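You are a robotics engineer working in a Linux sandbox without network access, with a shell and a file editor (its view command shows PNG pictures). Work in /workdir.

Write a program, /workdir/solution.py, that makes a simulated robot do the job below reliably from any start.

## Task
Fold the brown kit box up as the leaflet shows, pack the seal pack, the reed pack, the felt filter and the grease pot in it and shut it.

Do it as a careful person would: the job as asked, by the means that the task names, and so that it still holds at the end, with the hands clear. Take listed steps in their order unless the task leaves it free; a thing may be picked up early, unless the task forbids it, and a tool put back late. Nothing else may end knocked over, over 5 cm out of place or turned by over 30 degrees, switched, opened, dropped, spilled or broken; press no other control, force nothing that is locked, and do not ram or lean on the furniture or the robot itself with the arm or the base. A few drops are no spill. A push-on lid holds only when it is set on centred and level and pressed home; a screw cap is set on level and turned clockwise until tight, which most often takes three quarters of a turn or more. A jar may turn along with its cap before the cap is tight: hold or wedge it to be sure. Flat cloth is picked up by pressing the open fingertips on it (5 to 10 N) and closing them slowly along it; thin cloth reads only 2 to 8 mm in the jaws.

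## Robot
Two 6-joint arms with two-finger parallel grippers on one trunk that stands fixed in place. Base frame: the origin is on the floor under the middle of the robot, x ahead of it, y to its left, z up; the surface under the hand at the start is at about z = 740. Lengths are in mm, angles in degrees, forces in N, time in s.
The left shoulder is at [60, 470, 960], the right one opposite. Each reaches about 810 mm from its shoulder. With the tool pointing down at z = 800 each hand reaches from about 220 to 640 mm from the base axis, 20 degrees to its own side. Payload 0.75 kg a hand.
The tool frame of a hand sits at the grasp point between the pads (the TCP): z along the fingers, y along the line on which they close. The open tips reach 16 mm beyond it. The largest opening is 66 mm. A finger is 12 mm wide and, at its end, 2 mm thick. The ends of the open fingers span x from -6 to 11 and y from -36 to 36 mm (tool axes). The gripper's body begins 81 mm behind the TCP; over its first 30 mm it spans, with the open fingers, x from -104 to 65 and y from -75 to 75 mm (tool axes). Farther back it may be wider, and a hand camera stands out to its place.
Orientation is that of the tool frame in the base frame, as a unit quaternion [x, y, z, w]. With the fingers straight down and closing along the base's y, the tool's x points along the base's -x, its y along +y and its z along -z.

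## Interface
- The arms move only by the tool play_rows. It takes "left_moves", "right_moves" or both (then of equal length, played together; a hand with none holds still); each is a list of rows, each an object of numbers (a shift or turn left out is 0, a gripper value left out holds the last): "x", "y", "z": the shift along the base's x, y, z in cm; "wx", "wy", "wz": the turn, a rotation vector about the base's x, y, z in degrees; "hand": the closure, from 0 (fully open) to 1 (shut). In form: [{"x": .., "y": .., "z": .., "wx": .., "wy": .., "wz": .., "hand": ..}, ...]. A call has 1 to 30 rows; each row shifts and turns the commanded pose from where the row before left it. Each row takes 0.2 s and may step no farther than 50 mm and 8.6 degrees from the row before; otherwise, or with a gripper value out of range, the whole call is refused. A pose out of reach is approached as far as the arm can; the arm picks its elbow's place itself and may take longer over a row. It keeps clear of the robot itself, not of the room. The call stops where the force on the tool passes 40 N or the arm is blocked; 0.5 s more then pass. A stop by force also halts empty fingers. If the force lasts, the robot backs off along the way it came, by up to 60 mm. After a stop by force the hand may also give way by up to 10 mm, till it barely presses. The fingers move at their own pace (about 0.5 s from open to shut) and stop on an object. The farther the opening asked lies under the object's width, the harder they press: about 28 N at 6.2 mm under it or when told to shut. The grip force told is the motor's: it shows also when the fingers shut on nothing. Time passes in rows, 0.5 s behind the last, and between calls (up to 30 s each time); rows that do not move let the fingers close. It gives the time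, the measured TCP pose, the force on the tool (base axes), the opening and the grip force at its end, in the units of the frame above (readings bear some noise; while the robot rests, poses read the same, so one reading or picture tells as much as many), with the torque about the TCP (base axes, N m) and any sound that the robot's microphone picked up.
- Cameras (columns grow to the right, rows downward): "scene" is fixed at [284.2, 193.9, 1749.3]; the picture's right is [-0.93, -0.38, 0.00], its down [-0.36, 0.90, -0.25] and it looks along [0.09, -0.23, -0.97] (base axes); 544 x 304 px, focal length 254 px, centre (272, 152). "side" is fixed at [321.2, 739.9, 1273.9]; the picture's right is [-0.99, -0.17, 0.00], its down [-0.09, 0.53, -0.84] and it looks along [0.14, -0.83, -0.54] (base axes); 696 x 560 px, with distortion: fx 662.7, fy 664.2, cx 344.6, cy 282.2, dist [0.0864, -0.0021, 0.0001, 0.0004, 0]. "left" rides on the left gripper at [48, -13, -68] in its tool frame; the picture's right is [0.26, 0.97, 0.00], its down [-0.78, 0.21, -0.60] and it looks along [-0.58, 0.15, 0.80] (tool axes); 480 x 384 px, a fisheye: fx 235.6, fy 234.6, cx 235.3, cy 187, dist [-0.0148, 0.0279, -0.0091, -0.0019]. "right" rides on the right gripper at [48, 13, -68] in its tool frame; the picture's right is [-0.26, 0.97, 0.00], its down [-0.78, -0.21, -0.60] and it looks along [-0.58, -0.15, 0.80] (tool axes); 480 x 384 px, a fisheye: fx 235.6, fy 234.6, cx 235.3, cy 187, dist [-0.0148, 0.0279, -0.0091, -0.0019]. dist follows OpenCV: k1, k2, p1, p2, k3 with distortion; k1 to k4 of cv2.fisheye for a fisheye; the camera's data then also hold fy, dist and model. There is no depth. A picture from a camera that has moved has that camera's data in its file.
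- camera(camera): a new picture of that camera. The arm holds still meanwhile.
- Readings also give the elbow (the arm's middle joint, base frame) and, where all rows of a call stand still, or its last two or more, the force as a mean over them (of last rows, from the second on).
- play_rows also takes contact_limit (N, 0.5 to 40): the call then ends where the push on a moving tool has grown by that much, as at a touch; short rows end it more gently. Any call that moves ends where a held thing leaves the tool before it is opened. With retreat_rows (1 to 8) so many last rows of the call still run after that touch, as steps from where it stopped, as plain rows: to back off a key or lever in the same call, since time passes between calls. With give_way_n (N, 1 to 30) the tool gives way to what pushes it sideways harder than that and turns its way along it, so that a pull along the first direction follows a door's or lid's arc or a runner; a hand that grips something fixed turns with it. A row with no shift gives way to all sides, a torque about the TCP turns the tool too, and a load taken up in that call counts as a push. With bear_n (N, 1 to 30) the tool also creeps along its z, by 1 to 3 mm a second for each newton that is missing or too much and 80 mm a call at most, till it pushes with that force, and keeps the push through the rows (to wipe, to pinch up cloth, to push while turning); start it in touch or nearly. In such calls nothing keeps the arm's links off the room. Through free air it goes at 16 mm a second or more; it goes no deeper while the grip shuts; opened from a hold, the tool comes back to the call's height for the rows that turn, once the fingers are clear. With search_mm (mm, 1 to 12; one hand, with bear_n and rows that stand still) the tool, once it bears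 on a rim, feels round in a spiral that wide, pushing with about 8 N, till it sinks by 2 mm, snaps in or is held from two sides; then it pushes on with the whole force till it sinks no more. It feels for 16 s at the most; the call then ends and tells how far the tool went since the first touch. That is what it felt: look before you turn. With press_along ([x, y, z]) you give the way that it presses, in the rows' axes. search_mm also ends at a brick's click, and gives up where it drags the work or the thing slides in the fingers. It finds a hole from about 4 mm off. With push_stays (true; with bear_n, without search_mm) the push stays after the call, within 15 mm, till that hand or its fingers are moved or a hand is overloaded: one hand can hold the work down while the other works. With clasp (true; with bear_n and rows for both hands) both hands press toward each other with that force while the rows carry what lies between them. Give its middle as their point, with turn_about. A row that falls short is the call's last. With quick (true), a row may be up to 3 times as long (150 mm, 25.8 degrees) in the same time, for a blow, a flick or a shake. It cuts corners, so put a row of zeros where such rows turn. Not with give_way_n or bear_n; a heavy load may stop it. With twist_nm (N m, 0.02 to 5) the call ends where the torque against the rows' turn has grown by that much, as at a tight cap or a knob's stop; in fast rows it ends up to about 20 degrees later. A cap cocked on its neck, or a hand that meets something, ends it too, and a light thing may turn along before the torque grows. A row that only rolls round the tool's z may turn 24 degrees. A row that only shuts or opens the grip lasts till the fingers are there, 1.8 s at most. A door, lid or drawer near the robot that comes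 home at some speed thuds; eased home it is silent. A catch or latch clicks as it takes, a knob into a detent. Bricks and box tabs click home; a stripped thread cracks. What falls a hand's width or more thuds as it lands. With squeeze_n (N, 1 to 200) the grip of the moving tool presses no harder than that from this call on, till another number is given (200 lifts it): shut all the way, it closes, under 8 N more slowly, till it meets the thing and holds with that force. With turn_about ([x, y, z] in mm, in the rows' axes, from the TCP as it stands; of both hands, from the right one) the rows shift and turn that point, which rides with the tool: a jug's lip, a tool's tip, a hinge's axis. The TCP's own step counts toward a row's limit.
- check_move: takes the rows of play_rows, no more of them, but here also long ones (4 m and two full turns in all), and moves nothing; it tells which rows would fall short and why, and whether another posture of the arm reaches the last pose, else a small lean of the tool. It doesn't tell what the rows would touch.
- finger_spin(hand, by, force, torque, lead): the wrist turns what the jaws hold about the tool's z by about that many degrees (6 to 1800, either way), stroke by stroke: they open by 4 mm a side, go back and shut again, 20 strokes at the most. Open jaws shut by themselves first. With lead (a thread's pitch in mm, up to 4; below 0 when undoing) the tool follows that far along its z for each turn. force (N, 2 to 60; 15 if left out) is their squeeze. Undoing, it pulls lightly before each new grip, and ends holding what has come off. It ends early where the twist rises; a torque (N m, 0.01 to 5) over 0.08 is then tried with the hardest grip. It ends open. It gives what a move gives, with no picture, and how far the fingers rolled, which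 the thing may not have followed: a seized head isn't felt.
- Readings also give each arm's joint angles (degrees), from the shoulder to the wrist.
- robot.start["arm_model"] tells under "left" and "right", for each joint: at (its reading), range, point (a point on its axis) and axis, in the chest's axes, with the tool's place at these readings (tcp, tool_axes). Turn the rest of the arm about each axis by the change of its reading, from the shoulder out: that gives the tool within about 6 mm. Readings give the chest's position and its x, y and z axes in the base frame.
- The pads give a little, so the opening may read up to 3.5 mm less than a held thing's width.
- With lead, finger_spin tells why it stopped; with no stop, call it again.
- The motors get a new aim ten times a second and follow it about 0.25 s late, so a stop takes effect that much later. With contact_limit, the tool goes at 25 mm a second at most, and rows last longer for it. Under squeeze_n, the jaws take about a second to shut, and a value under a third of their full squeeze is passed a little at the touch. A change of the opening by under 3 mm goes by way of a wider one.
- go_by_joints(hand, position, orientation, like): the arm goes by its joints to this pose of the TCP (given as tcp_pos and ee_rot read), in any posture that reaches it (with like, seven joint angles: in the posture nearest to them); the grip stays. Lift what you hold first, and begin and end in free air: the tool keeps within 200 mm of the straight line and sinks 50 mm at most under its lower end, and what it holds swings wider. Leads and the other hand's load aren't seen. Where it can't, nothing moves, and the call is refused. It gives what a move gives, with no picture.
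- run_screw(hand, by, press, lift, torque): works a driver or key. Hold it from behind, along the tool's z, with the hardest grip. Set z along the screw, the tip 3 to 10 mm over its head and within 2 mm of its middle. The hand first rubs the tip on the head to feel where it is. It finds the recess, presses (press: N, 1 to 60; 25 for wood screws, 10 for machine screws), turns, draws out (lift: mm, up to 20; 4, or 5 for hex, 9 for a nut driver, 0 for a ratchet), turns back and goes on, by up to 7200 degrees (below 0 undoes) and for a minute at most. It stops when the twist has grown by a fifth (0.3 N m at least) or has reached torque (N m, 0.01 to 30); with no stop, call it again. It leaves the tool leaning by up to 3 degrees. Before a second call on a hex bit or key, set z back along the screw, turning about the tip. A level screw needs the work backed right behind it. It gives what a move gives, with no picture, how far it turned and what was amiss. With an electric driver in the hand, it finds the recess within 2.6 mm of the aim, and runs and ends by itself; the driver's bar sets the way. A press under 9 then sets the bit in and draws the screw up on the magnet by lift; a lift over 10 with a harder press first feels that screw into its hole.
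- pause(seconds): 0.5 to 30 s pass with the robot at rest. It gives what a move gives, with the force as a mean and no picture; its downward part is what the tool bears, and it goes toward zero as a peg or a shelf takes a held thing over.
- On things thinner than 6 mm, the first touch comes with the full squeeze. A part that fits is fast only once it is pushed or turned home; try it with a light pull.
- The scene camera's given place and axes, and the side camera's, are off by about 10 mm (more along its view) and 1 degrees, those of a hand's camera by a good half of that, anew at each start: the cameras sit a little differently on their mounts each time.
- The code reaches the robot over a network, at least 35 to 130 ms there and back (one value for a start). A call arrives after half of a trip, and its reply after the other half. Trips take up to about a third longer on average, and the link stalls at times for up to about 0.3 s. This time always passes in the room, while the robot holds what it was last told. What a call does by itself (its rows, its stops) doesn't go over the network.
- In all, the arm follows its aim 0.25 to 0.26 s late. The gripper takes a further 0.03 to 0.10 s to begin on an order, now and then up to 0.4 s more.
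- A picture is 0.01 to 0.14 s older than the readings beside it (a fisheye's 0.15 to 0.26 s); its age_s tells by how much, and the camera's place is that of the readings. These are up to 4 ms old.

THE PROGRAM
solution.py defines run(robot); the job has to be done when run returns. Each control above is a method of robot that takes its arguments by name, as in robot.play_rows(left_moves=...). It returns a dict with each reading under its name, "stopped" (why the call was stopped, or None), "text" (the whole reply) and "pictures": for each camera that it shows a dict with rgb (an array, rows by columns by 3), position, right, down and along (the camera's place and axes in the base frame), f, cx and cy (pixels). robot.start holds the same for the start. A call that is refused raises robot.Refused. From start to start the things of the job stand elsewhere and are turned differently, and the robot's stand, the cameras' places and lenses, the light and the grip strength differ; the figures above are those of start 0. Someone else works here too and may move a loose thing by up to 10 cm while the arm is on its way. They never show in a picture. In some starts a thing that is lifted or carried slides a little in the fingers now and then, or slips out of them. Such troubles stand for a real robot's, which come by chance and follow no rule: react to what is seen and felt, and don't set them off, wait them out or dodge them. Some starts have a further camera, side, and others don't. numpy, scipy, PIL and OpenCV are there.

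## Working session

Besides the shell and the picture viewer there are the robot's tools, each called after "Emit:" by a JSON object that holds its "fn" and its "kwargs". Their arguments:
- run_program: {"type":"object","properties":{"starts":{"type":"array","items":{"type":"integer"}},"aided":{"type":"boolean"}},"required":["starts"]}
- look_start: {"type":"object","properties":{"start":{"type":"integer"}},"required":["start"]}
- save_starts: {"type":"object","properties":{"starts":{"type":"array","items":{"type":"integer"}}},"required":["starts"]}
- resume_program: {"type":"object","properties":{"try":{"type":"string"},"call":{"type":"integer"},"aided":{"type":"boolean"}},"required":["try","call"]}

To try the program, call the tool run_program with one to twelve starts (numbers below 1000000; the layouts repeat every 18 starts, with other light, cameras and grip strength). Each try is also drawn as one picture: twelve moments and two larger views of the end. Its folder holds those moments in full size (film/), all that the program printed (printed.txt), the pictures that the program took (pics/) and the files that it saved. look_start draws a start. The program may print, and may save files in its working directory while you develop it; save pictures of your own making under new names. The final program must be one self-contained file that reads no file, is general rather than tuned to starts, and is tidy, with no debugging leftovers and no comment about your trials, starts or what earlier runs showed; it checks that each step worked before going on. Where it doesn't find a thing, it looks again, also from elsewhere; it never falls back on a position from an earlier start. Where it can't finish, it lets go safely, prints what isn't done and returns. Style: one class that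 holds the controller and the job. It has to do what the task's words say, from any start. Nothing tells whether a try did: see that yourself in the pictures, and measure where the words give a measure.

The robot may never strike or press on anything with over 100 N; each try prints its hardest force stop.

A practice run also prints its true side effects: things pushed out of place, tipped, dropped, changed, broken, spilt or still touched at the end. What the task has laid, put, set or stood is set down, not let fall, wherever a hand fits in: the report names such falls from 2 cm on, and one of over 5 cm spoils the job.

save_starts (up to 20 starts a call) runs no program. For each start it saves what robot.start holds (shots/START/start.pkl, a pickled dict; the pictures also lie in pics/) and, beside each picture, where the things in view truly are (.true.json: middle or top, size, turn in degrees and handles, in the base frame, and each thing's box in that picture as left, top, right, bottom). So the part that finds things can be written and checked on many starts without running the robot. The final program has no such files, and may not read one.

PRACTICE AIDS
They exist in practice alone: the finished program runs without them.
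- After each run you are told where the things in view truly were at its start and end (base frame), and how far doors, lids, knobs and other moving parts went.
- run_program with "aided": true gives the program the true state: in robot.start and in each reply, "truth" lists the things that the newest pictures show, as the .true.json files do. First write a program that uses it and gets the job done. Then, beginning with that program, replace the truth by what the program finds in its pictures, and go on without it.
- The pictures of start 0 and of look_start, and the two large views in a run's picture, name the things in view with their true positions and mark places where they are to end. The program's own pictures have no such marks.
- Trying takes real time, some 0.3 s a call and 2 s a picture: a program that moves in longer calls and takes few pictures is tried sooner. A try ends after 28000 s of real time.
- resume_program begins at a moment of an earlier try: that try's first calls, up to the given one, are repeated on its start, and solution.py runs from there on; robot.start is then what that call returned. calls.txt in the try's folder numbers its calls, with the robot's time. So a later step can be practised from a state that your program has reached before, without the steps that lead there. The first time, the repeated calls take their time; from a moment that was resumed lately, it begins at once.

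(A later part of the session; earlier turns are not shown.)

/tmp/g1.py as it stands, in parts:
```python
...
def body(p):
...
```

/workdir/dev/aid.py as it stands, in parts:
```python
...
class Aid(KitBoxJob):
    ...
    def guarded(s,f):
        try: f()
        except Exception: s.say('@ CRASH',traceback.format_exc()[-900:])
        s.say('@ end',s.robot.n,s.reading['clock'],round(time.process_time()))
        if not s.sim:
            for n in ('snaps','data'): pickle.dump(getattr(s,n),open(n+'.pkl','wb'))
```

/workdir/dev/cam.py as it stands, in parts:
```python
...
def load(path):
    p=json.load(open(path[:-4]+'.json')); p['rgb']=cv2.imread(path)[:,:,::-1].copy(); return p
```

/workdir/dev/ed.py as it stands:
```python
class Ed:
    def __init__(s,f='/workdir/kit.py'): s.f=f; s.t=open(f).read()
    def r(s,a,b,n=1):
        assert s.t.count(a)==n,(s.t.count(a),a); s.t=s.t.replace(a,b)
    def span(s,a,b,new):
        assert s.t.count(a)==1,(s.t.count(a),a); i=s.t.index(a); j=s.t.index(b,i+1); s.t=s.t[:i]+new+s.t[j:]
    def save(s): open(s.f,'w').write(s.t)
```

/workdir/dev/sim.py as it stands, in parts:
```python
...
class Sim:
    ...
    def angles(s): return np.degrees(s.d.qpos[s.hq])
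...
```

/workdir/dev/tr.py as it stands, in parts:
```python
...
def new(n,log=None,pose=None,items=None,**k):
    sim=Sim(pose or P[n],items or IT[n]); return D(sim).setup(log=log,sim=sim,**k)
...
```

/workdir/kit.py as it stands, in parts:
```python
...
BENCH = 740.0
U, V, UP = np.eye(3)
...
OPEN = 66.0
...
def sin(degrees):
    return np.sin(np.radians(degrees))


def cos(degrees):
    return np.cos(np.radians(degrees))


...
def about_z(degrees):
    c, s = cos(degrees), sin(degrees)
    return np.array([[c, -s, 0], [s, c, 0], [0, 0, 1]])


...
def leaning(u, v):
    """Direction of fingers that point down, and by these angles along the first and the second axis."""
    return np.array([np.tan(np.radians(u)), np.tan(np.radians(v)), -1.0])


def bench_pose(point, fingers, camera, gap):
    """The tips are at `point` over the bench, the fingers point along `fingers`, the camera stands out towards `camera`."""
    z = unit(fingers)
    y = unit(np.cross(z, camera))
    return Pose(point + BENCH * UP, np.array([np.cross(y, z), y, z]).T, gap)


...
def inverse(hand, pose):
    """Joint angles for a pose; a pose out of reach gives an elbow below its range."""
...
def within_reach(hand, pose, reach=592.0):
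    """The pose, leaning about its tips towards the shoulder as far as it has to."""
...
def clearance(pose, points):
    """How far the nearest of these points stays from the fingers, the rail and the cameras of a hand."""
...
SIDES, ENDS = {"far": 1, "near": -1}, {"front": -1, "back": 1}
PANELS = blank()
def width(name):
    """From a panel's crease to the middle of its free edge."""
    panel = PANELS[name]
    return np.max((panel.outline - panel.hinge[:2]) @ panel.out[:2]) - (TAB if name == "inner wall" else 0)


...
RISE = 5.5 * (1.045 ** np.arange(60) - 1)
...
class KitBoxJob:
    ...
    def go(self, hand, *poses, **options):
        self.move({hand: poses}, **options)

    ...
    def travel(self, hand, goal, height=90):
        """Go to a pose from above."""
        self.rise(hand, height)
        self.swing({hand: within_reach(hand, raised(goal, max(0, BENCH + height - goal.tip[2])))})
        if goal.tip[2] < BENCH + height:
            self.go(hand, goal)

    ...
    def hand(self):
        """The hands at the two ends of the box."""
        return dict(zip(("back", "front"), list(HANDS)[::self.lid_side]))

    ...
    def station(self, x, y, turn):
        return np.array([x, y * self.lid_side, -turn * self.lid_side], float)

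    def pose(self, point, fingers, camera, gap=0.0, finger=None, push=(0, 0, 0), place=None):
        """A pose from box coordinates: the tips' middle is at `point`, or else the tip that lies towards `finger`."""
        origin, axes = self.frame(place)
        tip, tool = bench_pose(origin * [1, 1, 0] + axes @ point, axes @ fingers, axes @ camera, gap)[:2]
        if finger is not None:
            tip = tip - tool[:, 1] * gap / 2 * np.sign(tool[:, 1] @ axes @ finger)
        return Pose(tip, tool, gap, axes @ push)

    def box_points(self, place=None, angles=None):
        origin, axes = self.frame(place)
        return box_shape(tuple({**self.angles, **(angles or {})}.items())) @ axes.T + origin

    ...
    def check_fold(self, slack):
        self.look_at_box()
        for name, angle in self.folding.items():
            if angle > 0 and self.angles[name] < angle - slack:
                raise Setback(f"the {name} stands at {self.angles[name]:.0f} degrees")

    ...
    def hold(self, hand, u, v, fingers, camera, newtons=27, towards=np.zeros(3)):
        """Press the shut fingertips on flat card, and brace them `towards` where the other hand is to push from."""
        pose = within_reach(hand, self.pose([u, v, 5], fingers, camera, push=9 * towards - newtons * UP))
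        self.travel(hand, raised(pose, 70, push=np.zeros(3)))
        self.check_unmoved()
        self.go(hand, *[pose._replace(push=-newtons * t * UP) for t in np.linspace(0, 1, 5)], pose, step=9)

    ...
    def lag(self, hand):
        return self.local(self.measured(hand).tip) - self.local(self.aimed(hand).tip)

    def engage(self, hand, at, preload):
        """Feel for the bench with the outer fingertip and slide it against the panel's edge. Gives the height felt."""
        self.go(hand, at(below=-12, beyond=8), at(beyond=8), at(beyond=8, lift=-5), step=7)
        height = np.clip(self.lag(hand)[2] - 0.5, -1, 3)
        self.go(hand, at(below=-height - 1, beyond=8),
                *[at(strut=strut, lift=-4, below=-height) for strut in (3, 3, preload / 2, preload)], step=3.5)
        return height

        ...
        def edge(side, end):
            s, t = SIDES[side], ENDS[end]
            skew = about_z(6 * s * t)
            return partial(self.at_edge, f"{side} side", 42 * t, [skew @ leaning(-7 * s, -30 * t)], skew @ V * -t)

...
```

Emit:
{"fn": "resume_program", "kwargs": {"try": "060_start32", "call": 366, "aided": true}}

```text
start 32: the program ran to its end; ended at 1434 s after 372 calls; force stops 0; side effects: none; picture: runs/072_start32/film.png
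truly, at the start (base frame, mm): brown kit box middle [461.0, -44.0, 741.0], turned 0.0 degrees; seal pack middle [652.0, 192.0, 750.0], turned 137.0 degrees; brown kit box inside top [461.0, -42.0, 743.0], turned 0.0 degrees; reed pack middle [372.0, 323.0, 749.0], turned -170.0 degrees; felt filter middle [490.0, -421.0, 750.0], turned -141.0 degrees; grease pot middle [292.0, -277.0, 750.0], turned -31.0 degrees; brown kit box left back ear middle [343.0, 64.0, 741.0], turned to 0.0 degrees (shut 90.0, open 0.0); brown kit box left lid wing middle [353.0, 171.0, 741.0], turned to 0.0 degrees (shut 90.0, open 0.0); brown kit box left front ear middle [343.0, -151.0, 741.0], turned to -0.0 degrees (shut 90.0, open 0.0); brown kit box wall top middle [462.0, -182.0, 741.0], turned to -0.0 degrees (shut 90.0, open 0.0); brown kit box inner wall middle [462.0, -211.0, 741.0], turned to -0.0 degrees (shut 90.0, open 0.0); brown kit box front wall middle [461.0, -152.0, 741.0], turned to -0.0 degrees (shut 90.0, open 0.0); brown kit box back wall middle [461.0, 65.0, 741.0], turned to -0.0 degrees (shut 90.0, open 0.0); brown kit box lid middle [461.0, 168.0, 741.0], turned to 0.0 degrees (shut 90.0, open 0.0); brown kit box left side middle [343.0, -44.0, 741.0], turned to 0.0 degrees (shut 90.0, open 0.0); brown kit box lid flap middle [460.0, 266.0, 741.0], turned to 0.0 degrees (shut 90.0, open 0.0)
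truly, at the end (base frame, mm): brown kit box middle [424.0, -62.0, 742.0], turned 1.0 degrees; seal pack middle [580.0, 354.0, 750.0], turned 137.0 degrees; brown kit box inside top [424.0, -60.0, 743.0], turned 1.0 degrees; reed pack middle [325.0, 371.0, 749.0], turned -170.0 degrees; felt filter middle [490.0, -421.0, 750.0], turned -141.0 degrees; grease pot middle [327.0, -337.0, 750.0], turned -30.0 degrees; brown kit box wall top middle [425.0, -140.0, 795.0], turned to 84.4 degrees (shut 90.0, open 0.0); brown kit box left front ear middle [362.0, -141.0, 769.0], turned to 89.6 degrees (shut 90.0, open 0.0); brown kit box front wall middle [425.0, -144.0, 768.0], turned to 89.5 degrees (shut 90.0, open 0.0); brown kit box inner wall middle [425.0, -137.0, 769.0], turned to 94.7 degrees (shut 90.0, open 0.0); brown kit box lid middle [420.0, 149.0, 741.0], turned to 0.1 degrees (shut 90.0, open 0.0); brown kit box left lid wing middle [313.0, 151.0, 742.0], turned to 1.1 degrees (shut 90.0, open 0.0); brown kit box right lid wing middle [506.0, 154.0, 762.0], turned to 92.3 degrees (shut 90.0, open 0.0); brown kit box lid flap middle [419.0, 248.0, 742.0], turned to 0.4 degrees (shut 90.0, open 0.0); brown kit box left back ear middle [360.0, 17.0, 769.0], turned to 87.1 degrees (shut 90.0, open 0.0); brown kit box left side middle [332.0, -63.0, 768.0], turned to 88.9 degrees (shut 90.0, open 0.0)
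truly, parts that move: brown kit box left back ear turns from 90 (shut) to 0 (open) degrees: 0 at the start, 0 to 87.6 on the way, 87.1 at the end; brown kit box left lid wing turns from 90 (shut) to 0 (open) degrees: 0 at the start, 0 to 11.5 on the way, 1.1 at the end; brown kit box left front ear turns from 90 (shut) to 0 (open) degrees: -0 at the start, -0 to 89.6 on the way, 89.6 at the end; brown kit box wall top turns from 90 (shut) to 0 (open) degrees: -0 at the start, -0 to 85 on the way, 84.4 at the end; brown kit box inner wall turns from 90 (shut) to 0 (open) degrees: -0 at the start, -0 to 94.7 on the way, 94.7 at the end; brown kit box front wall turns from 90 (shut) to 0 (open) degrees: -0 at the start, -0 to 89.5 on the way, 89.5 at the end; brown kit box back wall turns from 90 (shut) to 0 (open) degrees: -0 at the start, -0.1 to -0 on the way, -0.1 at the end; brown kit box lid turns from 90 (shut) to 0 (open) degrees: 0 at the start, 0 to 0.1 on the way, 0.1 at the end
```

```bash
cd /workdir; ./R '>>|CRASH|\*\*|box' 
```

```text
@ >> near wing cut=0 pre=16 : -0.2 -0.2 +2.6X -0.4X -1.1 +0.6X
@ >> near wing cut=0 down=9 deep=2 early=2 : +0.2 -1.6 -0.9X -0.5 -0.7 -0.1
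@ >> near wing cut=0 down=11 early=4 : -1.3 -0.8 +0.4X +0.3 +0.4 -0.2
@ >> near wing cut=0 every=8 : +0.3 -0.2X +0.2X -0.4 -0.1 +1.3X
#548 look_at_box:765 B [-41 224 221] e [-1.6 -2.6 1.2] f [-10 8 -3] g0.0
#548 look_at_box:765 F [-51 -142 220] e [-0.2 1.5 0.4] f [9 7 -0] g0.0
@ box [428 -61 1] [4.1 0.1 0.2]
@ >> flap cut=0 pre=16 : -0.6 -0.2 -0.5X +0.1X -1.1 +0.3
@ >> flap cut=0 down=9 deep=2 early=2 : -0.4 -1.7 -1.5 -0.9 -0.7 -0.7
@ >> flap cut=0 down=11 early=4 : -1.4 +3.7X -2.3 -0.6 -1.0 -0.9X
@ >> flap cut=0 every=8 : -0.3 -0.4X -0.0X -0.5 -0.6 -0.8X
#734 look_at_box:765 B [-45 223 221] e [-4.2 -3.2 1.3] f [-1 1 -5] g0.0
#734 look_at_box:765 F [-48 -142 219] e [1.1 2.3 -0.8] f [9 8 -0] g0.0
@ box [428 -62 1] [4.1 0.2 -0.1]
```

```bash
cd /workdir; python3 - <<'E'
import sys; sys.path.insert(0,'dev')
from ed import Ed
e=Ed()
e.r("push=9 * towards - newtons * UP","push=7 * towards - newtons * UP")
e.r("newtons=27, towards","newtons=26, towards")
e.span("    def engage(","        self.go(hand, *[at(a, np.interp(a, [30, 70]",'''    def engage(self, hand, at, preload):
        """Feel for the bench with the outer fingertip and slide it against the panel's edge. Gives the height felt."""
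        self.go(hand, at(below=-12, beyond=8), at(beyond=8), at(beyond=8, lift=-5), step=7)
        height = np.clip(self.lag(hand)[2] - 0.5, -1, 3)
        pushes = (3, -9), (3, -9), (preload / 2, -9), (preload, -2)
        self.go(hand, at(below=-height - 1, beyond=8), *[at(0, *push, below=2 - height) for push in pushes], step=3.5)
        return height

    def prise(self, hand, name, at, upto, preload=16):
        """Break a flat panel's crease by lifting its edge with the friction of the fingertip, again if that slips off."""
        self.travel(hand, at(below=-25, beyond=8))
        for overlap in (2, 3, 4):
            at = partial(at, beyond=-overlap)
            height = self.engage(hand, at, preload)
            self.go(hand, *[at(a, preload, min(5, a / 2), -height) for a in np.degrees(RISE / width(name)) if a < upto], step=9)
            caught = self.lag(hand) @ PANELS[name].out > -0.5 * preload
            self.go(hand, at(upto, preload / 2), at(upto), at(below=-width(name) * sin(upto), beyond=10))
            if caught:
                return

    def fold_up(self, hand, name, at, upto, press, dwell, prised=30):
        """Sweep a panel over with the outer finger and hold it there."""
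        start = self.angles[name] - 30
        if start < 7:
            self.prise(hand, name, at, prised)
            self.engage(hand, at, 13)
        else:
            self.travel(hand, at(start, below=-25, beyond=8))
''')
e.r('0, 0, leaning(8, 30 * t), t * V)','0, 0, leaning(8, 30 * t), t * V, towards=SIDES[side] * U)')
e.r('''        self.hold(self.hand["back"], 0, 52, leaning(8, -33), -V)
''','''        self.hold(self.hand["back"], 0, 52, leaning(8, -33), -V, towards=-V)
''')
e.r("182, leaning(14, 31), V)","182, leaning(14, 31), V, towards=s * U)")
e.r("192, leaning(14, 33), V)","192, leaning(14, 33), V, towards=V)")
e.save()
E
./S 060 22 '^@' 170 | sed -n '/^@12/,$p' | grep -v '^@1[3-6]' | head -40; ./S 060 33 '.' 150 | head -30
```

```text
@12 #510 1181s raise the back wall
@ box [433 -72 -1] [-4.2 0.3 -0.6] back wall 36/38 lid 4/0
@ box [381 2 -90] [-2.3 -0.5 -0.7]
@17 #636 1434s check the packing
@18 #648 1465s shut the lid
@ box [432 -63 -0] [-3.6 -0.5 -0.4]
@ box [ 439 -102 0] [-4.2 0.8 -0.6] back wall 57/nan lid 6/20 flap 75/64
@ at shut:1094 check_fold:803 # 689
@ PRINT Trying to shut the lid: the back wall stands at 57 degrees
@ box [ 438 -104 -0] [-4.5 -0.5 -1.1] back wall 56/46 lid 6/20 flap 61/64
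@18 #694 1574s shut the lid
@ box [432 -62 -0] [-4.3 0.3 -1 ] back wall 54/44 lid 7/19 flap 58/64
@ box [442 -99 1] [-3.9 0.6 -0.2] back wall 45/nan lid 19/20 flap 103/64
@ at shut:1094 check_fold:803 # 734
@ PRINT Trying to shut the lid: the back wall stands at 45 degrees
@ box [ 442 -100 0] [-4.2 -0.4 -0.5] back wall 45/44 lid 19/20 flap 112/64
@18 #739 1679s shut the lid
@ box [431 -63 0] [-4.3 0.3 -0.7] back wall 44/44 lid 18/19 flap 118/64
@ at shut:1092 go:584 move:581 play:566 # 769
@ PRINT Trying to shut the lid: a move was stopped: FORCE left
@ box [387 -23 -0] [-3.2 0.1 -1.2] back wall 44/45 lid 17/22 flap 88/15
@18 #780 1759s shut the lid
@ box [430 -64 -0] [-4 -1.2 -1.1] back wall 44/43 lid 18/20 flap 23/15
@ at shut:1092 go:584 move:581 play:566 # 810
@ PRINT Trying to shut the lid: a move was stopped: FORCE left
@ box [441 -99 0] [-4.3 -0.8 -0.8] back wall 55/nan lid 7/22 flap 32/16
@18 #821 1840s shut the lid
@ box [433 -66 0] [-3.8 -0.1 -0.7] back wall 54/45 lid 8/21 flap 25/16
@ at shut:1092 go:584 move:581 play:566 # 851
@ PRINT Trying to shut the lid: a move was stopped: FORCE left
@ box [445 -99 1] [-4.2 0.4 -0.5] back wall 55/nan lid 6/22 flap 139/16
@18 #862 1920s shut the lid
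@ box [431 -65 0] [-3.7 -0.3 -0.8] back wall 55/45 lid 8/21 flap 163/16
@ at shut:1092 go:584 move:581 play:566 # 892
@ PRINT Trying to shut the lid: a move was stopped: FORCE left
@ box [442 -98 0] [-3.8 0.7 -0.6] back wall 55/nan lid 7/22 flap 133/17
@18 #903 1998s shut the lid
@ box [431 -65 0] [-4.2 0.4 -0.9] back wall 54/44 lid 8/21 flap 160/17
@ at shut:1092 go:584 move:581 play:566 # 933
@ PRINT Trying to shut the lid: a move was stopped: FORCE left
@0 #0 0s find the flat box
@ cal [476.1 76.8 2.5] [6.1 7.8 0.5]
 thing 70 seal pack [546 395 82] [3 8 0] [10 0]
 thing 70 reed pack [658 513 6] [ 2 11 3] [9 0]
 thing 70 felt filter [ 718 -184 0] [13 11 29] [10 0]
 thing 70 grease pot [ 452.5 -314 0 ] [ 11.5 6 -23 ] [10 0]
@1 #70 120s make room on the bench
@ at make_room:1250 pick:1163 grasp_for:1153 # 70
@ PRINT Trying to make room on the bench: no hand can get at the felt filter
@ box [476 77 3] [6 7.8 0.5]
@1 #75 136s make room on the bench
@ at make_room:1250 pick:1163 grasp_for:1153 # 76
@ PRINT Trying to make room on the bench: no hand can get at the felt filter
@ box [476 77 2] [6.4 8.1 0.5]
@1 #81 146s make room on the bench
@ at make_room:1250 pick:1163 grasp_for:1153 # 82
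@ PRINT Trying to make room on the bench: no hand can get at the felt filter
@ box [476 77 3] [6.2 8 0.5]
@1 #87 157s make room on the bench
@ at make_room:1250 pick:1163 grasp_for:1153 # 88
@ PRINT Trying to make room on the bench: no hand can get at the felt filter
@ box [476 77 3] [6.3 7.8 0.5]
@1 #93 168s make room on the bench
@ at make_room:1250 pick:1163 grasp_for:1153 # 94
@ PRINT Trying to make room on the bench: no hand can get at the felt filter
@ box [476 77 3] [6 8.1 0.5]
@1 #99 178s make room on the bench
@ at make_room:1250 pick:1163 grasp_for:1153 # 100
@ PRINT Trying to make room on the bench: no hand can get at the felt filter
@ box [476 77 3] [6.4 8.3 0.5]
```

```bash
cd /workdir; ./T 060 22 663 686; ./S 060 23 '^@18'; n=$(./S 060 23 '^@18' | head -1 | sed 's/.*#\([0-9]*\).*/\1/'); ./T 060 23 $n 999 'steady|push_lid|shut'
```

```text
#664 travel:628 F [3 -57 90] e [2.7 1.2 -0.2] f [2 -1 2] g0.0
#665 travel:630 F [2 -56 86] e [2.1 2 0 ] f [1 -0 2] g0.0
#667 steady:818 F [2 -55 52] e [2.2 3.2 0.5] f [0 1 12] g0.0
#668 travel:628 B [1 308 214] e [0.8 2.1 -1 ] f [10 -2 -1] g0.0
#669 travel:630 B [3 309 69] e [3 2.6 -0.9] f [1 -0 4] g0.0
#670 push_lid_up:1066 B [1 93 151] e [0.7 3.1 -1.3] f [-9 7 2] g0.0
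#671 push_lid_up:1067 B [-1 86 101] e [-0.8 1 1.4] f [2 0 4] g0.0
#672 shut:1084 B [4 71 70] e [4.3 7.2 5.9] f [-14 22 15] g65.5
#673 rise:621 F [4 -56 71] e [4 2 1.1] f [7 4 -6] g0.0
#674 shut:1086 F [3 -128 77] e [2.7 2.2 1.9] f [7 3 -6] g0.0
#675 shut:1087 B [6 61 73] e [6.1 2.4 13.7] f [-11 16 14] g65.8
#676 shut:1088 F [0 -58 92] e [0.3 6.3 3.1] f [-7 -4 3] g0.0
#677 shut:1090 F [1 -61 65] e [1.5 7.6 2 ] f [-7 -3 4] g0.0
#677 shut:1090 B [9 56 76] e [8.8 0.5 20.9] f [-12 17 17] g65.8
#678 shut:1091 F [3 -108 82] e [2.8 2.4 1.7] f [7 3 -7] g0.0
#679 shut:1092 B [10 54 82] e [10.3 1.6 35.4] f [-16 22 26] g65.3
#681 rise:621 F [2 -109 90] e [1.5 1 0.2] f [5 2 -6] g0.0
#682 rise:621 B [0 57 89] e [0.1 3.9 -0.9] f [-1 1 -7] g65.8
#683 rise:621 B [2 55 201] e [1.9 2.1 -0.5] f [-0 0 -5] g66.0
#684 rise:621 F [6 -108 203] e [5.5 1.9 0.9] f [-2 -0 -5] g0.0
#685 look_at_box:764 B [-46 226 218] e [0.6 1.3 -2 ] f [9 -8 0] g0.0
#685 look_at_box:764 F [-40 -143 222] e [3.7 2.1 2.1] f [10 6 2] g0.0
 > jump 687 look_at_box:767 brown kit box [436 -62 0 1 0] [443 -103 1 1 0]
 > jump 687 look_at_box:767 seal pack [405 -88 -89 13 0] [411 -131 -89 13 0]
 > jump 687 look_at_box:767 reed pack [473 -89 90 12 0] [479 -131 90 12 0]
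 > jump 687 look_at_box:767 felt filter [475 -19 -99 13 0] [482 -61 -97 13 0]
 > jump 687 look_at_box:767 grease pot [414 -17 -147 13 0] [420 -53 -146 13 0]
@ box [439 -102 0] [-4.2 0.8 -0.6] back wall 57/nan lid 6/20 flap 75/64
@ at shut:1094 check_fold:803 # 689
@ PRINT Trying to shut the lid: the back wall stands at 57 degrees
@18 #558 1308s shut the lid
@18 #558 1308s shut the lid
#577 steady:818 F [-1 -60 53] e [-1.5 -1.5 2.2] f [-3 -3 18] g0.0
#580 push_lid_up:1066 B [2 91 149] e [1.6 0.4 -3.6] f [-8 7 2] g0.0
#581 push_lid_up:1067 B [0 84 97] e [0.4 -0.6 -3 ] f [-1 2 3] g0.0
#582 shut:1084 B [1 65 59] e [0.9 0.7 -4.3] f [-9 9 4] g65.9
#584 shut:1086 F [-3 -131 71] e [-3.3 -1.3 -3.6] f [9 3 -7] g0.0
#585 shut:1087 B [1 61 55] e [1.4 2.5 -4.3] f [-10 11 4] g65.9
#586 shut:1088 F [-1 -68 88] e [-0.8 -4 -1 ] f [-12 -14 8] g0.0
#587 shut:1090 F [-2 -69 62] e [-1.6 -1.1 -0.7] f [-7 -7 5] g0.0
#587 shut:1090 B [3 58 50] e [2.9 3 -4.6] f [-10 12 3] g65.6
#588 shut:1091 F [-4 -112 77] e [-3.8 -2.2 -2.9] f [8 4 -7] g0.0
#589 shut:1092 B [3 56 47] e [3.2 3.2 0.7] f [-14 18 10] g65.3
@ PRINT The box is folded, packed and shut.
```

```bash
cd /workdir; ls runs/060_start22/film; python3 - <<'E'
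import pickle,sys
sys.path[:0]=['.','dev']
import kit
S=pickle.load(open('runs/060_start22/snaps.pkl','rb'))
for n in (664,694): print(n,{k:round(v[0]) for k,v in S[n]['true'].items()}); print({k:round(v) for k,v in S[n]['angles'].items()})
for r in (20,23,27,30):
    S=pickle.load(open(f'runs/060_start{r}/snaps.pkl','rb'));n=[k for k in S if S[k]['stepno']==18][8];print(r,{k:round(v[0]) for k,v in S[n]['true'].items() if 'wing' in k or 'side' in k or 'back' in k})
E
cat dev/pic.py
```

```text
00_0s.png
01_261s.png
02_747s.png
03_1016s.png
04_1254s.png
05_1574s.png
06_1673s.png
07_1768s.png
08_1849s.png
09_1928s.png
10_2031s.png
11_2085s.png
664 {'inner wall': 179, 'wall top': 87, 'flap': 63, 'near front ear': 90, 'front wall': 90, 'near wing': 89, 'far front ear': 90, 'lid': -1, 'back wall': 36, 'far wing': 84, 'near back ear': 87, 'far back ear': 86, 'near side': 89, 'far side': 90}
{'front wall': 89, 'inner wall': 178, 'back wall': 33, 'lid': 1, 'flap': 62, 'far side': 90, 'far wing': 85, 'far front ear': 85, 'far back ear': 84, 'near side': 90, 'near wing': 91, 'near front ear': 84, 'near back ear': 85}
694 {'inner wall': 179, 'wall top': 88, 'flap': 64, 'near front ear': 90, 'front wall': 90, 'near wing': 88, 'far front ear': 90, 'lid': 20, 'back wall': 46, 'far wing': 78, 'near back ear': 87, 'far back ear': 86, 'near side': 89, 'far side': 90}
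{'front wall': 89, 'inner wall': 178, 'back wall': 56, 'lid': 6, 'flap': 61, 'far side': 89, 'far wing': 84, 'far front ear': 85, 'far back ear': 84, 'near side': 90, 'near wing': 91, 'near front ear': 85, 'near back ear': 85}
20 {'far wing': 94, 'near wing': 89, 'back wall': 37, 'far back ear': 86, 'near back ear': 88, 'far side': 90, 'near side': 89}
23 {'near wing': 88, 'near back ear': 87, 'back wall': 37, 'far wing': 91, 'far back ear': 86, 'near side': 90, 'far side': 90}
27 {'near wing': 88, 'back wall': 38, 'far wing': 92, 'near back ear': 88, 'far back ear': 87, 'near side': 90, 'far side': 90}
30 {'far wing': 87, 'far back ear': 86, 'near wing': 89, 'back wall': 38, 'far side': 90, 'near side': 89, 'near back ear': 87}
"""pic.py run start width call [call...]: the pictures taken at (or just after) these calls"""
import sys,glob; sys.path[:0]=['/workdir/dev']
from plot import *
def pics(run,start):
    d=f'/workdir/runs/{run}_start{start}';C=[int(l.split()[0]) for l in open(d+'/calls.txt') if 'camera' in l]
    F=[f for f in sorted(glob.glob(d+'/pics/*.png')) if '/000_' not in f];return dict(zip(C[::-1],F[::-1]))
if __name__=='__main__':
    run,start,W=sys.argv[1:4];W=int(W);ims=[]
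    for c in sys.argv[4:]:
        if ':' in c: start,c=c.split(':')
        P=pics(run,start);n=min(k for k in P if k>=int(c));im=cv2.imread(P[n]);im=cv2.resize(im,(W,int(W*im.shape[0]/im.shape[1])),interpolation=cv2.INTER_AREA if W<im.shape[1] else cv2.INTER_CUBIC)
        cv2.putText(im,f'{start}:{n} '+P[n].split('/')[-1][:-4],(3,14),0,.5,(0,255,255));ims.append(im)
    grid(ims,min(len(ims),1600//W),'/workdir/tmp/a.png')
```

```bash
cd /workdir; for s in 20 22 23 27 30; do ./T 060 $s 300 620 'fold_up:893 . \[.* 22[0-9] |@ box.* wing [0-9]' | sed "s/^/$s /; s/@ box.*\]//"; done; ./T 060 22 375 420 '^@'
```

```text
@9 #375 853s fold the far wing
@ box [434 -60 3] [-3.7 -0.3 -0.9] far wing 89/84
@10 #402 930s fold the near wing
@ box [431 -64 0] [-3.8 -0.4 -0.7]
```

```bash
cd /workdir; for s in 20 22 23 27 30; do ./T 060 $s 300 620 'fold_up:[0-9]* . \[.* 22[0-9]\. *[12][0-9]\.|@  box.* wing [0-9]' | sed "s/^/$s /; s/@ box.*\]//"; done; grep -h "fold_up:[0-9]* . \[.* -\?4[0-9]\. *[12][0-9]\.\]" runs/060_start2[024]/log.txt; grep -ho "\(far\|near\) side [0-9]*/[0-9]*" runs/060*/log.txt | cut -d' ' -f1,3 | tr '\n' ' '
```

```text
20 #363 fold_up:893 B [25 223 27] e [-0 1.3 3.8] f [6 -2 6] g65.9
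20  far wing 99/94
20 #390 fold_up:893 B [-27 222 23] e [-1.1 -0.1 -0.2] f [-8 3 7] g65.9
20  near wing 92/92
22 #391 fold_up:893 B [28 223 27] e [2.6 1 3.9] f [6 -1 5] g66.0
22  far wing 89/84
22  near wing 23/13
22 #462 fold_up:893 B [-24 224 23] e [1.6 2.1 0.5] f [-9 5 6] g66.0
22  near wing 92/92
23 #345 fold_up:893 B [27 222 26] e [1.8 0.4 3.6] f [7 -1 5] g65.9
23  far wing 95/91
23 #377 fold_up:893 B [-26 221 21] e [-0.7 -1 -2 ] f [-8 3 6] g65.9
23  near wing 90/94
27 #330 fold_up:893 B [24 222 25] e [-1.9 0.2 2 ] f [3 -1 4] g66.1
27  far wing 92/92
27 #362 fold_up:893 B [-26 220 25] e [-0.3 -1.9 2.6] f [-6 3 7] g65.7
27  near wing 90/91
30 #552 fold_up:893 B [27 222 29] e [1.6 0.2 5.8] f [1 1 5] g66.1
30  far wing 91/88
30  near wing 26/1
30 #609 fold_up:893 B [-24 224 23] e [1.8 2.4 0.2] f [-7 5 4] g66.1
30  near wing 22/0
far 96/ near 89/90 far 95/ near 89/89 far 96/95 near 91/91 near 88/88 far 96/ near 20/19 near 93/92 far 96/ near 21/21 near 93/93 far 95/ far 96/ near 89/90 far 96/ near 90/92 near 88/88 far 95/ near 90/89 far 96/ near 91/90 far 96/ 
```

```bash
cd /workdir; ls shots | tr '\n' ' '; python3 - <<'E'
import pickle,json,glob,numpy as np
S=pickle.load(open('shots/0/start.pkl','rb'))
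m=S['arm_model']['right']
print([j['range'] for j in (m['joints'] if isinstance(m,dict) and 'joints' in m else m)])
for s in range(18):
    T={}
    for f in glob.glob(f'shots/{s}/**/*.true.json',recursive=True):
        d=json.load(open(f))
        for t in (d if isinstance(d,list) else d['things']):
            if t['name'] in('seal pack','reed pack','felt filter','grease pot'): T[t['name']]=t
    print(s,[(n[:4],t['centre'][:2],round(t['yaw']),round(np.hypot(t['centre'][0]-60,abs(t['centre'][1])-470))) for n,t in T.items() if np.hypot(t['centre'][0]-60,abs(t['centre'][1])-470)>600],len(T))
E
```

```text
0 1 10 11 12 13 14 15 16 17 2 3 4 5 6 7 8 9 Traceback (most recent call last):
  File "<stdin>", line 4, in <module>
TypeError: string indices must be integers, not 'str'
```

```bash
cd /workdir; python3 - <<'E'
import pickle,json,glob,numpy as np
S=pickle.load(open('shots/0/start.pkl','rb'))
m=S['arm_model']['right']
print(m['range'] if 'range' in m else str(m)[:600])
for s in range(18):
    T={}
    for f in glob.glob(f'shots/{s}/**/*.true.json',recursive=True):
        d=json.load(open(f))
        for t in (d if isinstance(d,list) else d['things']):
            if t['name'] in('seal pack','reed pack','felt filter','grease pot'): T[t['name']]=t
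    print(s,[(n[:4],t['centre'][:2],round(t['yaw']),round(np.hypot(t['centre'][0]-60,abs(t['centre'][1])-470))) for n,t in T.items() if np.hypot(t['centre'][0]-60,abs(t['centre'][1])-470)>600],len(T))
E
```

```text
[[-175.0, 175.0], [-104.0, 70.0], [0.0, 0.0], [2.0, 178.0], [-175.0, 175.0], [-105.0, 126.0], [-175.0, 175.0]]
0 [] 4
1 [] 4
2 [] 4
3 [] 4
4 [('reed', [652.0, 276.0], 4, 623)] 4
5 [] 4
6 [('felt', [650.0, -237.0], 83, 634)] 4
7 [] 4
8 [('seal', [693.0, 309.0], 128, 653)] 4
9 [] 4
10 [] 4
11 [('grea', [707.0, -245.0], -163, 685)] 4
12 [('reed', [653.0, 356.0], -38, 604)] 4
13 [] 4
14 [('seal', [652.0, 192.0], 137, 654)] 4
15 [('felt', [705.0, -195.0], 151, 701)] 4
16 [('seal', [655.0, 361.0], -167, 605)] 4
17 [] 4
```

```bash
cd /workdir; cat > /tmp/c1.py <<'E'
import pickle,sys
sys.path[:0]=['/workdir','/workdir/dev']
from aid import *
S=pickle.load(open('/workdir/runs/060_start33/snaps.pkl','rb'))
j=KitBoxJob.__new__(KitBoxJob);j.__dict__.update(S[75]);print(j.arms['right'].offset,j.arms['left'].offset,j.places['felt filter'])
G=np.stack([*np.mgrid[400:820:4,-400:0:4],np.full((105,100),BENCH)],-1).reshape(-1,3)
for d in (700,717,730,745):
  for flip in (0,180):
    az=np.degrees(np.arctan2(286,658));x,y=60+d*cos(az),-470+d*sin(az);way=about_z(az+flip);o=[]
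    for p in range(32,61,4):
        pitch=p*(1 if flip==0 else -1);pose=bench_pose([x,y,5]+6*sin(pitch)*way[:,0],way@leaning(pitch,0),way[:,0],66)
        q=inverse('right',pose)-j.arms['right'].offset
        o.append(f'{p}:{q[1]:.0f},{q[2]:.0f},{q[4]:.0f},{q[5]:.0f}/{clearance(pose,G):.0f}')
    print(d,flip,*o)
E
python3 /tmp/c1.py; ./T 060 29 70 130 'thing|pick|^@|set_down' | head -30
```

```text
[ 0.  -0.1 -0.   2.2 -3.3 -2.8] [-0.4  0.2 -0.1  3.8 -0.3 -1.7] [ 718. -184.    0.]
700 0 32:68,39,44,-177/2 36:65,47,35,-177/2 40:63,53,27,-177/1 44:62,58,19,-177/1 48:61,62,12,183/-2 52:61,65,5,-177/-9 56:61,68,8,3/-17 60:62,70,15,3/-23
700 180 32:69,37,46,3/2 36:66,45,36,3/2 40:64,52,28,3/1 44:62,57,20,3/1 48:61,61,13,3/1 52:61,64,6,3/1 56:61,67,8,-177/-1 60:62,69,14,183/-7
717 0 32:79,18,55,-177/2 36:71,35,42,183/2 40:68,43,32,-177/2 44:66,49,24,-177/1 48:65,54,16,-177/-2 52:64,58,9,-177/-9 56:64,61,4,3/-17 60:65,63,11,3/-24
717 180 32:82,11,58,3/2 36:73,31,43,3/2 40:69,41,34,3/2 44:67,48,25,3/1 48:65,53,17,3/0 52:65,57,10,3/0 56:64,60,4,-177/-1 60:65,62,10,183/-7
730 0 32:82,11,58,-177/2 36:83,11,53,-177/2 40:73,32,38,-177/1 44:70,41,28,-177/1 48:68,47,20,183/-2 52:68,51,13,183/-9 56:67,55,6,183/-17 60:67,57,8,3/-23
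730 180 32:82,11,58,3/2 36:83,11,54,3/2 40:75,29,40,3/1 44:71,39,30,3/1 48:69,45,21,3/1 52:68,50,14,3/1 56:67,54,6,3/-1 60:67,57,7,-177/-7
745 0 32:82,11,58,-177/2 36:83,11,54,-177/2 40:84,11,49,-177/1 44:77,26,36,-177/1 48:74,36,26,-177/-2 52:72,42,18,-177/-9 56:71,46,10,183/-17 60:71,49,4,3/-24
745 180 32:82,11,59,3/2 36:82,11,54,3/2 40:83,11,49,3/1 44:79,22,39,3/1 48:74,34,27,3/1 52:72,40,19,3/1 56:71,45,11,3/-1 60:71,49,4,3/-7awk: fatal: cannot open file `/workdir/runs/060_start29/log.txt' for reading: No such file or directory
```

```bash
cd /workdir; python3 - <<'E'
import sys; sys.path.insert(0,'dev')
from ed import Ed
e=Ed()
e.r("range(-40, 41, 4)","range(-48, 49, 4)")
e.r('''        for gap, room in ((OPEN, 5), (min(thing.width + 12, OPEN), 1), (min(thing.width + 8, OPEN), -4)):
''','''        jaws = (OPEN, 5), (min(thing.width + 12, OPEN), 1), (min(thing.width + 8, OPEN), -4)
        for leeway, (gap, room) in product((1, -1.5), jaws):
''')
e.r("if self.leeway(hand, pose) > 1 and min(","if self.leeway(hand, pose) > leeway and min(")
e.r('''        self.folding = {name: 91}
        self.fold_up(self.hand["back"], name, at, upto=153, press=7, dwell=20)
        self.check_fold(6)
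''','''        self.folding = {name: 98}  # a wing has to lean inward to pass the side
        self.fold_up(self.hand["back"], name, at, upto=166, press=10, dwell=20)
        self.check_fold(7)
''')
e.r('{"back wall": angle, "near wing": 90}, 30, 197, -1.5)','{"back wall": angle, "near wing": 96}, 30, 197, -1.5)')
e.save()
E
cat /tmp/s2.py; cat dev/tr.py | head -60
```

```text
import sys; sys.path[:0]=['/workdir/dev']
from tr import *; from sec import *
ims=[]
for st in ((5,14,14),(47,63,58),(46,48,10)):
    j=new(3,log='/tmp/s.log',items=[(495,500,0),(653,500,0),(459,-500,0),(387,-500,0)]);j.calibrate();put_box(j,j.station(*FOR_FRONT))
    A={'far side':86,'near side':86,'far front ear':85,'near front ear':85};A.update(zip(('front wall','wall top','inner wall'),st))
    setup_angles(j,A,False);o=trace(j)
    try: j.fold_front();print(st,'ok')
    except Setback as e: print(st,e)
    print(max(np.linalg.norm(x[5]) for x in o),{k:sum(x[0]==k for x in o) for k in('roll_front','hook_tabs','steady')},[l for l in open('/tmp/s.log') if '!!' in l])
    ims+=show(o,('roll_front',),8,12)
grid(ims,8,'/workdir/tmp/a.png')
"""The job in my stand-in, with the truth in place of the cameras."""
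import sys,json; sys.path[:0]=['/workdir','/workdir/dev']
from aid import *; from sim import Sim,mujoco,NAMES; from plot import grid
P=json.load(open('/workdir/dev/poses.json'));IT=json.load(open('/workdir/dev/items.json'))
class D(Aid):
    def view(s,c): s.robot.camera(camera=c)
    def calibrate(s):
        s.home(); s.view(0); s.lid_side=1 if cos(s.tp['brown kit box'][2])>0 else -1; s.place=s.tbox()
        for n in THINGS: s.note(n,[])
    def check_unmoved(s): pass
    def slid(s,*a): return 0
    def track(s,v):
        e=s.folding; s.place=s.tbox(); s.angles={k:s.true[k][0] for k in s.angles}; s.say('@  box',s.place,{k:round(s.angles[k]) for k in e}); return True
    def note(s,n,v): s.places[n]=s.tp[n][:3]; s.say('  thing',n,s.tp[n]); return True
def new(n,log=None,pose=None,items=None,**k):
    sim=Sim(pose or P[n],items or IT[n]); return D(sim).setup(log=log,sim=sim,**k)
def film(j,idx=None,views=((-160,30),),n=4,**k):
    F=j.frames;idx=np.unique(np.linspace(0,len(F)-1,12//len(views)).round().astype(int)) if idx is None else idx;ims=[];q0=j.sim.d.qpos.copy()
    for i in idx:
        j.sim.d.qpos[:]=F[i][1];mujoco.mj_kinematics(j.sim.m,j.sim.d)
        ims+=[j.sim.draw(*v,text=F[i][0],**k) for v in views]
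    j.sim.d.qpos[:]=q0;grid(ims,n,'/workdir/tmp/a.png')
def setup_angles(j,A,latch=True):
    s=j.sim
    for n,a in A.items():
        i=[j.canon(m) for m in NAMES].index(n); s.d.qpos[s.hq[i]]=np.radians(a); s.rest[i]=a; s.mx[i]=max(a/.6,8.5)
    if latch: s.d.eq_active[-3:]=1; j.latched=True
    j.wait(1); j.view(0); j.track([])
def put_box(j,place):
    a=place[2]+(0 if j.lid_side>0 else 180); j.sim.d.joint('box').qpos[:]=[place[0]/1e3,place[1]/1e3,.7415,cos(a/2),0,0,sin(a/2)]
FRONT={n:90 for n in ('far side','near side','far front ear','near front ear','front wall','wall top','inner wall')}
READY={**FRONT,'far back ear':90,'near back ear':90,'far wing':92,'near wing':92,'flap':57,'back wall':48}
```

```bash
cd /workdir; sed -i 's/j.latched=True/j.heard="click click"/' dev/tr.py; cat > /tmp/s3.py <<'E'
import sys; sys.path[:0]=['/workdir/dev']
from tr import *
n=int(sys.argv[1]);j=new(n,log=f'/tmp/s{n}.log');j.guarded(j.run)
E
(timeout 550 python3 /tmp/s3.py 15 & timeout 550 python3 /tmp/s3.py 4; wait); for n in 15 4; do grep -E 'PRINT|!!|CRASH|@ end|wing.: ' /tmp/s$n.log | cut -c1-170 | head -20; done
```

```text
@  box [426.1  57.8  -0.1] {'far wing': 97}
  !! HIT fold_up:893 {'left cam/right cam': 24}
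  !! HIT fold_up:897 {'left cam/right cam': 23}
@ PRINT Trying to fold the near wing: a move was stopped: the force on the tool passed its limit {'left': array([-0.1,  9.9, 39.8]), 'right': array([-0.9, -0.5,  5. ])}
@  box [434.7  56.7   3.8] {'near wing': 92}
@  box [431.4  65.1   0.1] {'near wing': 92}
  !! HIT fold_up:893 {'left cam/right cam': 23}
  !! HIT fold_up:897 {'left cam/right cam': 21}
@ PRINT Trying to fold the near wing: a move was stopped: the force on the tool passed its limit {'left': array([ 0.5,  9.7, 39.5]), 'right': array([-0.2, -1.2,  5.4])}
@  box [439.3  64.6   4.4] {'near wing': 92}
@  box [431.2  65.    0.1] {'near wing': 92}
  !! HIT fold_up:893 {'left cam/right cam': 23}
  !! HIT fold_up:897 {'left cam/right cam': 21}
@ PRINT Trying to fold the near wing: a move was stopped: the force on the tool passed its limit {'left': array([ 0.5,  9.7, 39.5]), 'right': array([-0.2, -1.2,  5.4])}
@  box [439.4  65.3   4.3] {'near wing': 92}
@  box [431.1  65.    0.1] {'near wing': 92}
  !! HIT fold_up:893 {'left cam/right cam': 23}
  !! HIT fold_up:897 {'left cam/right cam': 21}
@ PRINT Trying to fold the near wing: a move was stopped: the force on the tool passed its limit {'left': array([ 0.5,  9.7, 39.5]), 'right': array([-0.2, -1.2,  5.4])}
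@  box [438.7  64.6   4.5] {'near wing': 92}
@  box [432.  -64.4   0.6] {'far wing': 97}
  !! HIT fold_up:893 {'left cam/right cam': 31}
@ PRINT Trying to fold the near wing: a move was stopped: the force on the tool passed its limit {'left': array([-26.3,  19.4,  29.8]), 'right': array([ 3.9, -6.8, 25.9])
  !! HIT let_go:493 {'left cam/right cam': 6}
@  box [431.  -63.4   1.1] {'near wing': 78}
  !! HIT fold_up:893 {'left cam/right cam': 25}
@ PRINT Trying to fold the near wing: a move was stopped: the force on the tool passed its limit {'left': array([-21. ,  15.7,  25.8]), 'right': array([ 4. , -6.6, 26.1])
  !! HIT let_go:493 {'left cam/right cam': 6}
@  box [430.2 -62.5   1.3] {'near wing': 82}
  !! HIT fold_up:893 {'left cam/right cam': 25}
  !! HIT fold_up:897 {'left cam/right cam': 23}
@ PRINT Trying to fold the near wing: a move was stopped: the force on the tool passed its limit {'left': array([0.1, 0.6, 5.6]), 'right': array([ -0.1, -10.5,  40.4])}
@  box [429.7 -62.1   1.5] {'near wing': 91}
  !! HIT fold_up:893 {'left cam/right cam': 25}
  !! HIT fold_up:897 {'left cam/right cam': 23}
@ PRINT Trying to fold the near wing: a move was stopped: the force on the tool passed its limit {'left': array([-0.1,  1.1,  5.5]), 'right': array([  0.1, -10.4,  40.3])
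@  box [429.3 -61.7   1.7] {'near wing': 92}
  !! HIT fold_up:893 {'left cam/right cam': 24}
  !! HIT fold_up:897 {'left cam/right cam': 22}
@ PRINT Trying to fold the near wing: a move was stopped: the force on the tool passed its limit {'left': array([-0.1,  1.1,  5.6]), 'right': array([  0.1, -10.3,  40.3])
```

```bash
cd /workdir; cat /tmp/g1.py; sed -n 40,62p dev/sim.py | cut -c1-420
```

```text
import sys; sys.path[:0]=['/workdir/dev']
from aid import *
def body(p):
    P=[]
    for b in np.arange(0,90,8):
        for sx in(-1,0,1):
            for sy in(-1,1): P.append([2+sx*min(6+.37*b,28),sy*(p.gap/2+min(2+.41*b,23)),16-b])
    for z in range(-72,-170,-12): P+=[[x,y,z] for x in(-28,0,28) for y in range(-75,76,15) if z>-115 or abs(y)<31]
    for z in range(-65,-125,-12): P+=[[x,y,z] for x in(35,50,65) for y in(-24,0,24)]
    for z in range(-90,-140,-12): P+=[[x,y,z] for x in(-50,-68,-86,-104) for y in(-24,0,24)]
    return p.tip+(np.array(P)-TIP)@p.axes.T
j=KitBoxJob.__new__(KitBoxJob);j.angles={n:0. for n in PANELS};j.angles.update({'far side':90,'near side':90,'far back ear':-25,'near back ear':-25})
from scipy.spatial.distance import cdist
for j.lid_side in(1,):
  j.place=j.station(454,-60,0);F,B=j.hand['front'],j.hand['back']
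  for uf in (25,45):
    f=j.pose([uf,-78,13],leaning(0,-2),-U,8);print('F',inverse(F,f),'holder',inverse(B,j.pose([0,52,5],leaning(8,-33),-V)))
    for lu,lv,cam in ((0,-62,U),(0,-62,-U),(20,-62,U),(20,-62,-U),(15,-56,-V),(25,-56,-V),(25,-50,-V)):
        b=j.pose([-60,-88,54],leaning(lu,lv),cam)
        print(uf,lu,lv,cam,inverse(B,b).round(),'gap',cdist(body(f),body(b)).min().round(),'box',clearance(b,j.box_points()[:,0,0]).round())
        mesh.append(f'<mesh name="f{s}" vertex="{f3([[x,y*s,z] for z,X,Y in ((16,(-3,8),(0,2)),(-25,(-20,22),(2,19)),(-48,(-28,28),(3,23)),(-72,(-25,25),(3,23))) for x in X for y in Y])}"/>')
    arms='';act='';eq=''
    for h in SH:
        J=lambda i,a:f'<joint name="{h}{i}" axis="{a}" armature="{KP[i]*.0015}" damping="{KP[i]*.07}" frictionloss="{FR[i]}" solimpfriction=".999 .9999 .001" solreffriction=".004 1"/>'
        I=lambda m,p:f'<inertial mass="{m}" pos="{f3(p)}" diaginertia=".002 .002 .002"/>'
        cy=-14 if h=='left' else 14
        fing=''.join(f'<body name="{h}f{s}">{I(.01,[0,0,-40])}<joint name="{h}f{s}" type="slide" axis="0 {s} 0" range="0 .033" armature="3" damping="250"/><geom name="{h} finger{s}" class="r" type="mesh" mesh="f{s}" rgba=".15 .15 .18 1"/></body>' for s in(1,-1))
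        arms+=f'''<body pos="{f3(SH[h])}">{I(.1,[0,0,0])}{J(0,"0 0 1")}<body>{J(1,"0 1 0")}{I(.79,.68*UP)}<geom class="r" name="{h} upper" type="box" pos=".02 0 .17" size=".025 .03 .13" contype="0" conaffinity="0"/>
<body pos="{f3(UP)}">{J(2,"0 1 0")}{I(.74,[0,0,186])}{bx(h+' forearm',(-22,22),(-28,28),(20,235))}<body pos="0 0 .3">{J(3,"0 0 1")}{I(.001,[0,0,0])}{bx(h+' wrist',(-25,25),(-35,35),(-60,18))}<body>{J(4,"0 1 0")}{I(.12,[0,0,45])}{bx(h+' neck',(-35,22),(-28,28),(20,62))}
<body name="{h}" pos="0 0 .1998">{J(5,"0 0 1")}{I(.6,[-12,0,-85])}{bx(h+' rail',(-26,28),(-75,75),(-98,-72))}{bx(h+' motor',(-24,24),(-24,24),(-135,-98))}{bx(h+' cam',(30,65),(cy-10,cy+10),(-90,-65),'.2 .3 .6')}{bx(h+' bigcam',(-104,-55),(-24,24),(-132,-90),'.5 .25 .25')}{bx(h+' bracket',(-60,-24),(-12,12),(-135,-120))}{fing}</body></body></body></body></body></body>'''
        act+=''.join(f'<position joint="{h}{i}" kp="{KP[i]}"/>' for i in range(6))+f'<position joint="{h}f1" kp="18000" forcerange="-56 56"/>'
        eq+=f'<joint joint1="{h}f1" joint2="{h}f-1" solref=".004 1" solimp=".99 .999 .001"/>'
    items=''.join(f'<body name="{n}"><freejoint name="{n}"/><geom name="{n}" type="{t}" size="{f3(s)}" mass=".03" rgba="{c} 1" condim="4" friction=".5 .004"/></body>' for n,(t,s,c) in ITEMS.items())
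    return f'''<mujoco><option timestep=".002" integrator="implicitfast" cone="elliptic" impratio="20" noslip_iterations="4"/><default><geom solref=".006 1" solimp=".97 .995 .001"/><default class="r"><geom friction=".9" rgba=".3 .3 .33 1"/></default></default>
<asset>{''.join(mesh)}</asset><worldbody><geom name="bench" type="box" pos=".6 0 .72" size=".36 .8 .02" friction="{mub}" rgba=".3 .55 .42 1"/><geom name="plate" type="box" pos=".06 0 .815" size=".15 .6 .025" rgba=".4 .4 .4 1"/>{box}{arms}{items}</worldbody>
<contact><exclude body1="leftf1" body2="leftf-1"/><exclude body1="rightf1" body2="rightf-1"/></contact>
<equality>{eq}{''.join(f'<joint name="{n}" joint1="{n}" polycoef="1.5708 0 0 0 0" active="false" solref=".004 1" solimp=".95 .99 .001"/>' for n in('front wall','wall top','inner wall'))}</equality><actuator>{act}</actuator></mujoco>'''
class Refused(Exception): pass
class Sim:
    Refused=Refused
    def __init__(s,pose=(409,-28,-171),items=None,off=None,my=1.2,**k):
        s.m=m=mujoco.MjModel.from_xml_string(xml(**k));s.d=d=mujoco.MjData(m)
        s.off=off or {h:np.zeros(6) for h in SH}
```

```bash
cd /workdir; sed -n 1,10p /tmp/g1.py > /tmp/g2.py; cat >> /tmp/g2.py <<'E'
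from scipy.spatial.distance import cdist
j=KitBoxJob.__new__(KitBoxJob);j.angles={n:0. for n in PANELS};j.angles.update({'far side':90,'near side':90,'far back ear':86,'near back ear':86,'front wall':90,'inner wall':180})
j.lid_side=1;j.place=j.station(*FOR_LID);F,B=j.hand['front'],j.hand['back']
for side,H in (('far',[(-20,182,14,31),(-20,174,14,31),(-28,178,14,31)]),('near',[(10,182,14,31),(10,172,14,31),(30,182,14,31),(30,176,10,33),(35,178,8,33),(45,178,14,33),(20,176,14,35)])):
    s=SIDES[side];at=partial(j.at_edge,f'{side} wing',222,[leaning(-7*s,-18-7*s),leaning(-7*s,-20-5*s)],-V)
    at2=partial(j.at_edge,f'{side} wing',228,[leaning(-7*s,-18-7*s),leaning(-7*s,-22-3*s)],-V)
    print(side,[inverse(B,f(a,below=12))[4].round() for f in (at,at2) for a in (0,90,166)])
    for u,v,a,b in H:
        f=j.pose([u,v,5],leaning(a,b),V);f=within_reach(F,f)
        print(side,u,v,a,b,inverse(F,f).round(),'box',clearance(f,j.box_points()[:,0,0][j.box_points()[:,0,0,2]>BENCH+15]).round(),[[clearance(f,body(g(x,below=12))).round() for x in (0,120,153,176)] for g in (at,at2)])
    j.angles['far wing']=100
E
python3 /tmp/g2.py | sed 's/np.float64//g; s/\.0)/)/g'
```

```text
far [(59), (56), (49), (59), (56), (48)]Traceback (most recent call last):
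  File "/tmp/g2.py", line 20, in <module>
    print(side,u,v,a,b,inverse(F,f).round(),'box',clearance(f,j.box_points()[:,0,0][j.box_points()[:,0,0,2]>BENCH+15]).round(),[[clearance(f,body(g(x,below=12))).round() for x in (0,120,153,176)] for g in (at,at2)])
                                                                                                                                 ~~~~~~~~~^^^^^^^^^^^^^^^^^^^^^^^
  File "/workdir/kit.py", line 154, in clearance
    x, y, z = ((points - pose.tip) @ pose.axes + TIP).T
                ~~~~~~~^~~~~~~~~~
TypeError: unsupported operand type(s) for -: 'NoneType' and 'float'
```

```bash
cd /workdir; sed -i '10a\    return p.tip+(np.array(P)-TIP)@p.axes.T' /tmp/g2.py; python3 /tmp/g2.py | sed 's/np.float64//g; s/\.0)/)/g'
```

```text
far [(59), (56), (49), (59), (56), (48)]
far -20 182 14 31 [ 57.  62.  53.  10.  33. 137.] box 6.0 [[(51), (20), (23), (26)], [(51), (23), (26), (29)]]
far -20 174 14 31 [ 57.  60.  56.  11.  32. 135.] box 10.0 [[(51), (25), (27), (29)], [(51), (30), (31), (29)]]
far -28 178 14 31 [ 58.  60.  57.  10.  31. 137.] box 9.0 [[(58), (24), (26), (28)], [(59), (27), (29), (34)]]
near [(21), (28), (29), (20), (25), (26)]
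near 10 182 14 31 [ 55.  65.  48.  12.  32. 133.] box 9.0 [[(16), (8), (-0), (-6)], [(20), (20), (12), (5)]]
near 10 172 14 31 [ 54.  64.  48.  12.  36. 133.] box 14.0 [[(21), (12), (4), (-2)], [(24), (25), (17), (10)]]
near 30 182 14 31 [ 54.  65.  51.  16.  24. 129.] box 7.0 [[(23), (19), (10), (2)], [(27), (28), (21), (13)]]
near 30 176 10 33 [ 52.  65.  50.  24.  29. 123.] box 6.0 [[(26), (24), (15), (7)], [(31), (34), (26), (18)]]
near 35 178 8 33 [ 52.  65.  51.  29.  25. 119.] box 3.0 [[(27), (27), (18), (9)], [(31), (35), (29), (21)]]
near 45 178 14 33 [ 52.  65.  52.  24.  20. 120.] box -2.0 [[(31), (27), (20), (12)], [(36), (33), (32), (23)]]
near 20 176 14 35 [ 53.  65.  49.  20.  32. 125.] box 8.0 [[(24), (19), (10), (2)], [(28), (30), (22), (14)]]
```

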